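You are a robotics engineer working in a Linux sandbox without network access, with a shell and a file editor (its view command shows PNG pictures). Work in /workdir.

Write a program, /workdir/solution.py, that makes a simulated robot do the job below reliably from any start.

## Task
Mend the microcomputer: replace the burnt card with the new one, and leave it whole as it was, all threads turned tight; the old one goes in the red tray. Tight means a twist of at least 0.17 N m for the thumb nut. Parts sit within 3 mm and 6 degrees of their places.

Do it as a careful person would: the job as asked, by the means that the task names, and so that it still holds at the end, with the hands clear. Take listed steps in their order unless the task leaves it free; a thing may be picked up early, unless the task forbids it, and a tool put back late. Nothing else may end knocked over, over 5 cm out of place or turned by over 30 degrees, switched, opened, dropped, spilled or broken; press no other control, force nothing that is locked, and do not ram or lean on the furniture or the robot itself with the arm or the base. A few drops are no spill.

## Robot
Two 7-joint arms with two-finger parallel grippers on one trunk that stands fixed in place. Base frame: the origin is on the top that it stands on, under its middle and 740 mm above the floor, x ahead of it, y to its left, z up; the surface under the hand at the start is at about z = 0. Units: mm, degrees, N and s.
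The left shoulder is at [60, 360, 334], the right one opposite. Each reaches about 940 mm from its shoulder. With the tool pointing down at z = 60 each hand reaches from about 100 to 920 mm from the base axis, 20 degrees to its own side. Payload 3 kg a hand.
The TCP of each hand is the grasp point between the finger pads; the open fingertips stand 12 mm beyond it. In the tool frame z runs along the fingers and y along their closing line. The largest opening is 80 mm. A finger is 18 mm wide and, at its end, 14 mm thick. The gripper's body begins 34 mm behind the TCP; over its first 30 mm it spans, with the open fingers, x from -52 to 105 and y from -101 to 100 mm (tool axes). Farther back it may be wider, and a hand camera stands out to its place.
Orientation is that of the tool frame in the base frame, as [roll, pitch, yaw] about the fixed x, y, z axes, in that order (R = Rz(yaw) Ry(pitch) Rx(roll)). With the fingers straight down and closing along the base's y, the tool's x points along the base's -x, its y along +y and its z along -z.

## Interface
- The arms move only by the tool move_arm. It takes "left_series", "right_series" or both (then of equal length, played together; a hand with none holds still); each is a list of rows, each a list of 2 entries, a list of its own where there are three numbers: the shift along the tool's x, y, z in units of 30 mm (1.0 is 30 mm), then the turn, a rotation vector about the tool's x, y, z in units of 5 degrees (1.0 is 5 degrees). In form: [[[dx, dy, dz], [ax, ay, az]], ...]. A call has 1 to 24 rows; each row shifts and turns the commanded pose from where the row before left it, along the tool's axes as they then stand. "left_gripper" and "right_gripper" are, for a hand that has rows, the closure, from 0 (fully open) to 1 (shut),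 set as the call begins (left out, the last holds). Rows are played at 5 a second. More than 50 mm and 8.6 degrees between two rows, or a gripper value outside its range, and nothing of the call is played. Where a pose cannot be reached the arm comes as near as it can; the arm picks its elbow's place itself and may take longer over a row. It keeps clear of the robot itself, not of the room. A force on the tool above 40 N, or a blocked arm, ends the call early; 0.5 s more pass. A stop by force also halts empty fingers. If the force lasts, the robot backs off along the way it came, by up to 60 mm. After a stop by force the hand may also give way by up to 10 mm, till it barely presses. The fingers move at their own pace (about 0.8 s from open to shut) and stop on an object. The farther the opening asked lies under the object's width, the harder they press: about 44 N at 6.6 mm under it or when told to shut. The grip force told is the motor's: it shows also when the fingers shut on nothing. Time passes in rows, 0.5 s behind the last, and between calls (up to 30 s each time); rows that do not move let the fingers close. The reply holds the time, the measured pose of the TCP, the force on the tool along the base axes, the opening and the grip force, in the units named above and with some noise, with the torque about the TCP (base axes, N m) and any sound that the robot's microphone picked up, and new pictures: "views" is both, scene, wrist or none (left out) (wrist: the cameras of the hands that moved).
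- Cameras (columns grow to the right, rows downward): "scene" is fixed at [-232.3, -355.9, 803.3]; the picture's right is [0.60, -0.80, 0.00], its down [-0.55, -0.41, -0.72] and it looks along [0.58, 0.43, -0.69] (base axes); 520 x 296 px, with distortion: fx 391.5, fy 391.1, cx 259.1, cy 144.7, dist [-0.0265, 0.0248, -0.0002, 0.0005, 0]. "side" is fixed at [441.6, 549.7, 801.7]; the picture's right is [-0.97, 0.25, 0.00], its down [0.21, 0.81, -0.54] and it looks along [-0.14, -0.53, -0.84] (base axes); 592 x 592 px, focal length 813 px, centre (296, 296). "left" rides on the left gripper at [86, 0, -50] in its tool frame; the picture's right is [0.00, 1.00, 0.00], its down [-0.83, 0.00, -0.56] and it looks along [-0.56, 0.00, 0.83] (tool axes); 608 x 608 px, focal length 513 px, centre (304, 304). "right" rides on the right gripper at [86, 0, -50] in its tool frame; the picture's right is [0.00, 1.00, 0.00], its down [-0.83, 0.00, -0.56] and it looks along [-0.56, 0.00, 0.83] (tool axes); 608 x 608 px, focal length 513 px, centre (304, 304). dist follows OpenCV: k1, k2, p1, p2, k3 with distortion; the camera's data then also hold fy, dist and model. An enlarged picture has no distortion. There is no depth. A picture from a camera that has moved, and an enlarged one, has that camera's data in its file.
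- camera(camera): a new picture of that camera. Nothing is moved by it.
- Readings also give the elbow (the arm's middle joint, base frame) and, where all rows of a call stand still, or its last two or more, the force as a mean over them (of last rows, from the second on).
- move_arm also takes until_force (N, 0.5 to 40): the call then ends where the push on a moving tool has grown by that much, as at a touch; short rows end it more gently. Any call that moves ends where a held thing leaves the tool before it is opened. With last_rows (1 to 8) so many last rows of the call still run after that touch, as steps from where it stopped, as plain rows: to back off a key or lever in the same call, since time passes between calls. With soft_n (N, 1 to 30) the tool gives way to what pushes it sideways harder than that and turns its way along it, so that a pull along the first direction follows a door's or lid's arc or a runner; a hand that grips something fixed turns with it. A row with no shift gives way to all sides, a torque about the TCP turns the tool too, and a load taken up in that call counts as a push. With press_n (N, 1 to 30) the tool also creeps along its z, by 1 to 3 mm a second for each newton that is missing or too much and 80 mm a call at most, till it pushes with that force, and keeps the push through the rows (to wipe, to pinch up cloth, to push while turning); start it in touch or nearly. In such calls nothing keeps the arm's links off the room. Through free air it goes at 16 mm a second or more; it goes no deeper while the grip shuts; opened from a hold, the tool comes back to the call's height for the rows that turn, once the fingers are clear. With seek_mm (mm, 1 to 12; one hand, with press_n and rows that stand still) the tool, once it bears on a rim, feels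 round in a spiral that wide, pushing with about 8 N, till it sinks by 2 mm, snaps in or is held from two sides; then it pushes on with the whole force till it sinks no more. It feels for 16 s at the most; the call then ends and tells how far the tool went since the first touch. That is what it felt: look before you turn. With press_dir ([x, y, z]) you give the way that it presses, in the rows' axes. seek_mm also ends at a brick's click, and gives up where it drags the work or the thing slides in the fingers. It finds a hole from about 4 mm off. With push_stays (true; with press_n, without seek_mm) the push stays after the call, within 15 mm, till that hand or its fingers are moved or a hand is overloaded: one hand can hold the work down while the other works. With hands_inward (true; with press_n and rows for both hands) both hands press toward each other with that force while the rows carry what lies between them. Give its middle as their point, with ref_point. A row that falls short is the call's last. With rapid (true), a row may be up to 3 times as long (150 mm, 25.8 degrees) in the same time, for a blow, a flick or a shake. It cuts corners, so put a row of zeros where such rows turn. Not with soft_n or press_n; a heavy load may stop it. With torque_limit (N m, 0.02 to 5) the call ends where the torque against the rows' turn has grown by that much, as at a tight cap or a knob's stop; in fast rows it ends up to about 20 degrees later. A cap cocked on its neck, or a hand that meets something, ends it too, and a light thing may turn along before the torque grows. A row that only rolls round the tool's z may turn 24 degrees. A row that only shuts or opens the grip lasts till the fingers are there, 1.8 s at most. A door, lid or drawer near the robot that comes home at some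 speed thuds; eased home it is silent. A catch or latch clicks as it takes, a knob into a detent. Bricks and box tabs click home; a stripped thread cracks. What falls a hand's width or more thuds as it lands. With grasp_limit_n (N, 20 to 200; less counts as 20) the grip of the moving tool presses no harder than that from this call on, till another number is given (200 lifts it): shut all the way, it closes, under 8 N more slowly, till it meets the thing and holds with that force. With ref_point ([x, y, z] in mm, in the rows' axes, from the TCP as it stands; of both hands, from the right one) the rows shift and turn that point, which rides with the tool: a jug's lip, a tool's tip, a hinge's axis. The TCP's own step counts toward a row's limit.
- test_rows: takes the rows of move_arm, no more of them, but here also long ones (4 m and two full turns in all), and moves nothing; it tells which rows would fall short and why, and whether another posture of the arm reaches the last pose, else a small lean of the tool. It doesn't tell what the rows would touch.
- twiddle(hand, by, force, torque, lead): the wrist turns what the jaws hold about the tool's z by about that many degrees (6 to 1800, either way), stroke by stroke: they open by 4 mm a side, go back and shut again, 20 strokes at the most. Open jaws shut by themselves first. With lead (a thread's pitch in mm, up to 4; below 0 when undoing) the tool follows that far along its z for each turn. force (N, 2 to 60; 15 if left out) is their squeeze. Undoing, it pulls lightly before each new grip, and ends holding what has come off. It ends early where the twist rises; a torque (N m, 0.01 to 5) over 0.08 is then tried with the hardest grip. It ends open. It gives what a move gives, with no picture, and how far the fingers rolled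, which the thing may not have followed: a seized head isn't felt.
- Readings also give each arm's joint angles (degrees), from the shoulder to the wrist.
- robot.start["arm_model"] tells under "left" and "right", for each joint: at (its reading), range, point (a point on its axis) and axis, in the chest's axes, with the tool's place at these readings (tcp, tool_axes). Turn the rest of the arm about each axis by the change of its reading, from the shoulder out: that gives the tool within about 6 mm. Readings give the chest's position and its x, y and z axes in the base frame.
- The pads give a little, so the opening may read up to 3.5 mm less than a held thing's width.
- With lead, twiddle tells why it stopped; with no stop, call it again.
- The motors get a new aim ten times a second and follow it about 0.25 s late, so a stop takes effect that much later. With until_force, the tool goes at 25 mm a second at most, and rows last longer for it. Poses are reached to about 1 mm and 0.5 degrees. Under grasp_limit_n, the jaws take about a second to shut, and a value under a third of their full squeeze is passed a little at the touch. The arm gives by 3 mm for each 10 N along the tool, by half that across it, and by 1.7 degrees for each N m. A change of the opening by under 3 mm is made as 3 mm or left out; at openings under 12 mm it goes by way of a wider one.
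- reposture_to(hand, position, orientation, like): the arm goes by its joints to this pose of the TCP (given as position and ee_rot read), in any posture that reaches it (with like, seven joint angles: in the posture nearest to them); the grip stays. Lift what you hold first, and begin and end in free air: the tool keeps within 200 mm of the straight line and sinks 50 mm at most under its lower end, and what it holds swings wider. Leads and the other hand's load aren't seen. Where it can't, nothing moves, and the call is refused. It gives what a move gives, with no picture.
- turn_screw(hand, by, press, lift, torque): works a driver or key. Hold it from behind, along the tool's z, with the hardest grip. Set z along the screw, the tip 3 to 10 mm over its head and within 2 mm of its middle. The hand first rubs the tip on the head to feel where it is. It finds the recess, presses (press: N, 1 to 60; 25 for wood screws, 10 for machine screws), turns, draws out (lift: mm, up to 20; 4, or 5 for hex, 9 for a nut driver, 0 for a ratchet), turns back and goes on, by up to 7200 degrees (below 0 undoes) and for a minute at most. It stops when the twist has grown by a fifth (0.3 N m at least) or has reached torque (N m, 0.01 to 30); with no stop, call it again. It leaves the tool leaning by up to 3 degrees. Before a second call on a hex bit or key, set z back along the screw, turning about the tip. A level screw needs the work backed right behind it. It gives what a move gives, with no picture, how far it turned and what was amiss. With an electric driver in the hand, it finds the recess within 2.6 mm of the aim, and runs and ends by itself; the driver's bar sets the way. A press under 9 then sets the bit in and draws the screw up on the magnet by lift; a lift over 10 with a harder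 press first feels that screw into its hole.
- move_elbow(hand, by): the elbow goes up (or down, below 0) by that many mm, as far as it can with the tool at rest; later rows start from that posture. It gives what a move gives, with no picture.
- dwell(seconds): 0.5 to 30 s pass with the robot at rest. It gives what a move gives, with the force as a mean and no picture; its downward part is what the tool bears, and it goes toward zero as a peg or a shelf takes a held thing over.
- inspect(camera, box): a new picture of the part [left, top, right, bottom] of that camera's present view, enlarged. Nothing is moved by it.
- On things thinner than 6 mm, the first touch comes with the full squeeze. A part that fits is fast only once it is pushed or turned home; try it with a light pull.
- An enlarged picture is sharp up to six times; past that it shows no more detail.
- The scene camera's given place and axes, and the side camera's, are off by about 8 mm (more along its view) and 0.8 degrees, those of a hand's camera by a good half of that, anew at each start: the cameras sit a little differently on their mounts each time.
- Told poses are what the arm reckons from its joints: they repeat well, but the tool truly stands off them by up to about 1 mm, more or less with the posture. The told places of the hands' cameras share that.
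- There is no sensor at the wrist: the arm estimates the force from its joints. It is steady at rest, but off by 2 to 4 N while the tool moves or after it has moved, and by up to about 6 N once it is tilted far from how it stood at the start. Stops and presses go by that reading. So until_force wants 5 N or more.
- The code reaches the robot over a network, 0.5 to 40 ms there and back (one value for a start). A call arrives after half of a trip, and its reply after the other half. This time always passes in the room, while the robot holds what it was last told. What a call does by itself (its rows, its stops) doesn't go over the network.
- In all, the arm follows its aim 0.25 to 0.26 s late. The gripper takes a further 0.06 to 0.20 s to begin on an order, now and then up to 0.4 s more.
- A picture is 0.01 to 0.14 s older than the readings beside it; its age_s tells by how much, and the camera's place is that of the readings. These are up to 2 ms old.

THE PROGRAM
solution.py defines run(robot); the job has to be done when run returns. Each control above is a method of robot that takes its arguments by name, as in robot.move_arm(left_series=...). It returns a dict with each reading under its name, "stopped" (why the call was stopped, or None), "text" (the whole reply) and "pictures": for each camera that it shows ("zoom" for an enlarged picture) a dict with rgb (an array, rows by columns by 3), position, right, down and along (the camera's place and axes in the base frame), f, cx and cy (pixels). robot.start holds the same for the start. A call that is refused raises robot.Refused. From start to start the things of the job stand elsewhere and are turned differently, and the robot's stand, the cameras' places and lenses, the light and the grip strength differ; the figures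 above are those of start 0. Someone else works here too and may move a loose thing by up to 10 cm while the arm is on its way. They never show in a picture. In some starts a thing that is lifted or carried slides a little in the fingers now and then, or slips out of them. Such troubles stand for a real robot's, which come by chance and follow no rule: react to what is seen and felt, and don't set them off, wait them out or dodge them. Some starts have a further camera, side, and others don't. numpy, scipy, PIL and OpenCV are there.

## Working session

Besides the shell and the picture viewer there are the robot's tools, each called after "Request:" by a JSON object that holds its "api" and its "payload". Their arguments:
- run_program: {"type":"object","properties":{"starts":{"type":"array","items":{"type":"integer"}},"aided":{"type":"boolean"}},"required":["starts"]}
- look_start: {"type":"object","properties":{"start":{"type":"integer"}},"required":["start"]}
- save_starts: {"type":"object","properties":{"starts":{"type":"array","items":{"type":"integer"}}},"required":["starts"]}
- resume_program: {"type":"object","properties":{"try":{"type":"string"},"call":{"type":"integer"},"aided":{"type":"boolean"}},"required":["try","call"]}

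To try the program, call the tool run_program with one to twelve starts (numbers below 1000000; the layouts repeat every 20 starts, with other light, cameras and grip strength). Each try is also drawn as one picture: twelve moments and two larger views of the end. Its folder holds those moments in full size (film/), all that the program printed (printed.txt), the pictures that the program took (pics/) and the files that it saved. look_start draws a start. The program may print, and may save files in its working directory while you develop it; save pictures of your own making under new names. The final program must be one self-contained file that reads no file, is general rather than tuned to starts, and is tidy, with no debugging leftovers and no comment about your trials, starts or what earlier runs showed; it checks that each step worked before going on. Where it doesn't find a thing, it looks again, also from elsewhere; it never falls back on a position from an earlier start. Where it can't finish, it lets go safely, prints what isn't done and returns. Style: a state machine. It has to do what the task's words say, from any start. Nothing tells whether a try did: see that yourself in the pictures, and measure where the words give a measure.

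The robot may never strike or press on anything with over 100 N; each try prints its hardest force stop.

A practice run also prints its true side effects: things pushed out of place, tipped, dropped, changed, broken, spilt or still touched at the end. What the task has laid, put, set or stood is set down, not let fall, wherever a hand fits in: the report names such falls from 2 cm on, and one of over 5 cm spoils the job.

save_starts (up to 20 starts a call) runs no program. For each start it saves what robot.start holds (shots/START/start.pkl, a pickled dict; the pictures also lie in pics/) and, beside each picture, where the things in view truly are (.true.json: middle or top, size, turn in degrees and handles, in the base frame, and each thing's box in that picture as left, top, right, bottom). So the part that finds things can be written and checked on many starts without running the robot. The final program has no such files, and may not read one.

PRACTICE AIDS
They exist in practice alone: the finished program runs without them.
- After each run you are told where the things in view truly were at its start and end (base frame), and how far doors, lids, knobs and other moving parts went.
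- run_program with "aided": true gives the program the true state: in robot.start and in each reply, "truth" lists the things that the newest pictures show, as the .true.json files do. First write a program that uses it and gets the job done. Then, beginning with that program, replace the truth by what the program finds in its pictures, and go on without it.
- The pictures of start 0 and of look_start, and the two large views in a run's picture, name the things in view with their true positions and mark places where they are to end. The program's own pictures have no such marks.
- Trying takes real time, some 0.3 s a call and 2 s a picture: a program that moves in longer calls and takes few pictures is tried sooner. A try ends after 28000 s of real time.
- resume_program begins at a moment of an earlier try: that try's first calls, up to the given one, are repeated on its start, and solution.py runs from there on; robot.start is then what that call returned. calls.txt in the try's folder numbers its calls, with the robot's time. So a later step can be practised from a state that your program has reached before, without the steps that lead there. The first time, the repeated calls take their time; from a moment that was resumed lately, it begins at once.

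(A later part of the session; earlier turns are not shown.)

```bash
cd /workdir; for s in 40 41 46 58; do echo == $s; grep -E "STATE|TROUBLE" runs/014_start$s/log.txt | cut -c1-140; done
```

```text
== 40
STATE survey call 0
STATE undo the right nut call 18
STATE put the right nut aside call 66
STATE undo the left nut call 74
STATE put the left nut aside call 135
TROUBLE put the left nut aside the left thumb nut slipped out of the fingers
STATE put the left nut aside call 139
STATE put the lid aside call 167
STATE pull the burnt card call 190
STATE lay the burnt card in the tray call 200
TROUBLE lay the burnt card in the tray the burnt card did not come down on the floor of the tray
STATE lay the burnt card in the tray call 216
STATE lay the burnt card in the tray call 224
STATE put the new card in its slot call 228
STATE press the new card home call 255
STATE put the lid on call 260
STATE start the right nut call 283
STATE tighten the right nut call 302
STATE start the left nut call 357
TROUBLE start the left nut the fingers missed the left thumb nut
STATE start the left nut call 373
TROUBLE start the left nut the right hand did not get where it was sent
STATE start the left nut call 408
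TROUBLE start the left nut the left thumb nut has not caught the thread
STATE start the left nut call 432
TROUBLE start the left nut the left thumb nut has not caught the thread
STATE start the left nut call 442
STATE tighten the left nut call 452
TROUBLE tighten the left nut the right hand did not get where it was sent
STATE tighten the left nut call 456
TROUBLE tighten the left nut something was in the way of the right hand
STATE tighten the left nut call 461
TROUBLE tighten the left nut something was in the way of the right hand
STATE tighten the left nut call 466
TROUBLE tighten the left nut something was in the way of the right hand
STATE tighten the left nut call 471
TROUBLE tighten the left nut something was in the way of the right hand
STATE tighten the left nut call 476
TROUBLE tighten the left nut something was in the way of the right hand
== 41
STATE survey call 0
STATE undo the right nut call 18
STATE put the right nut aside call 66
STATE undo the left nut call 74
STATE put the left nut aside call 135
STATE put the lid aside call 144
STATE pull the burnt card call 170
STATE lay the burnt card in the tray call 181
TROUBLE lay the burnt card in the tray the burnt card did not come down on the floor of the tray
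STATE lay the burnt card in the tray call 204
TROUBLE lay the burnt card in the tray the left hand did not get where it was sent
STATE lay the burnt card in the tray call 206
TROUBLE lay the burnt card in the tray the left hand did not get where it was sent
STATE lay the burnt card in the tray call 208
TROUBLE lay the burnt card in the tray the left hand did not get where it was sent
STATE lay the burnt card in the tray call 210
TROUBLE lay the burnt card in the tray the left hand did not get where it was sent
STATE lay the burnt card in the tray call 212
TROUBLE lay the burnt card in the tray the left hand did not get where it was sent
== 46
STATE survey call 0
STATE undo the right nut call 18
STATE put the right nut aside call 66
TROUBLE put the right nut aside the right thumb nut slipped out of the fingers
STATE put the right nut aside call 73
STATE undo the left nut call 77
STATE put the left nut aside call 137
STATE put the lid aside call 145
STATE pull the burnt card call 169
STATE lay the burnt card in the tray call 179
STATE lay the burnt card in the tray call 193
STATE put the new card in its slot call 197
TROUBLE put the new card in its slot the new card slipped out of the fingers
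STATE put the new card in its slot call 218
TROUBLE put the new card in its slot the cage has been moved
STATE put the new card in its slot call 236
TROUBLE put the new card in its slot the new card does not go into its slot
STATE put the new card in its slot call 254
STATE press the new card home call 267
STATE put the lid on call 272
STATE start the right nut call 295
TROUBLE start the right nut the left hand did not get where it was sent
STATE start the right nut call 309
TROUBLE start the right nut the left hand did not get where it was sent
STATE start the right nut call 314
TROUBLE start the right nut the left hand did not get where it was sent
STATE start the right nut call 319
TROUBLE start the right nut the left hand did not get where it was sent
STATE start the right nut call 324
TROUBLE start the right nut the right thumb nut has not caught the thread
STATE start the right nut call 334
TROUBLE start the right nut the right thumb nut has not caught the thread
== 58
STATE survey call 0
STATE undo the right nut call 18
STATE put the right nut aside call 66
STATE undo the left nut call 74
STATE put the left nut aside call 135
STATE put the lid aside call 144
STATE pull the burnt card call 170
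STATE lay the burnt card in the tray call 181
STATE lay the burnt card in the tray call 197
STATE put the new card in its slot call 201
STATE press the new card home call 227
STATE put the lid on call 232
TROUBLE put the lid on the lid slipped out of the fingers
STATE put the lid on call 251
STATE start the right nut call 272
STATE tighten the right nut call 291
STATE start the left nut call 340
TROUBLE start the left nut the left thumb nut slipped out of the fingers
STATE start the left nut call 364
TROUBLE start the left nut something was in the way of the right hand
STATE start the left nut call 379
TROUBLE start the left nut the right hand did not get where it was sent
STATE start the left nut call 381
TROUBLE start the left nut something was in the way of the right hand
STATE start the left nut call 384
TROUBLE start the left nut the right hand did not get where it was sent
STATE start the left nut call 386
TROUBLE start the left nut the right hand did not get where it was sent
```

```bash
cd /workdir; cat runs/014_start*/log.txt | grep -E "^  #[0-9]+ t" | sed -e 's/.*q\[[^]]*\]//' | sed -e 's/[0-9][0-9.]*/N/g' | sort | uniq -c | sort -rn | cut -c1-420 | head -40
```

```text
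   1092  
     32  stopped in row N (left hand): the force on the tool changed by as much as was asked; the commanded pose now lies on the row's line, as far along as the tool got
     29  stopped in row N (right hand): the force on the tool changed by as much as was asked; the commanded pose now lies on the row's line, as far along as the tool got
     25  stops so far: N, the hardest at N N
      4  stops so far: N, the hardest at N N | stopped in row N (right hand): the force on the tool changed by as much as was asked; the commanded pose now lies on the row's line, as far along as the tool got
      4  left hand out of reach, approached as far as the arm can: row N (row N: the arm can't take that pose from this posture; short by N mm and N degrees)
      4  heard: pop
      3  the left forearm leant on something, up to N N
      3  stopped in row N (left hand): the torque grew by the amount asked; the commanded pose is now the measured one
      3  right hand out of reach, approached as far as the arm can: row N (row N: the arm would meet the other arm; short by N mm and N degrees)
      3  left hand out of reach, approached as far as the arm can: row N (row N: joint N at its end (N is at the shoulder); short by N mm and N degrees)
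      2  the left forearm leant on something, up to N N | stopped in row N (left hand): the force on the tool changed by as much as was asked; the commanded pose now lies on the row's line, as far along as the tool got
      2  stops so far: N, the hardest at N N | stopped in row N (right hand): the force on the tool passed its limit at N N (the readings are from after the stop); the commanded pose is now the measured one
      2  stopped in row N (right hand): the held thing left the tool; the commanded pose is now the measured one
      2  stopped in row N (left hand): the held thing left the tool; the commanded pose is now the measured one
      2  heard: snap
      2  fingers rolled: N | strokes: N | stopped: the twist at the wrist rose to the torque asked for
      1  left hand out of reach, approached as far as the arm can: row N (row N: the arm would meet the robot's body; short by N mm and N degrees)
      1  heard: thud | stopped in row N (right hand): the held thing left the tool; the commanded pose is now the measured one
      1  heard: thud
```

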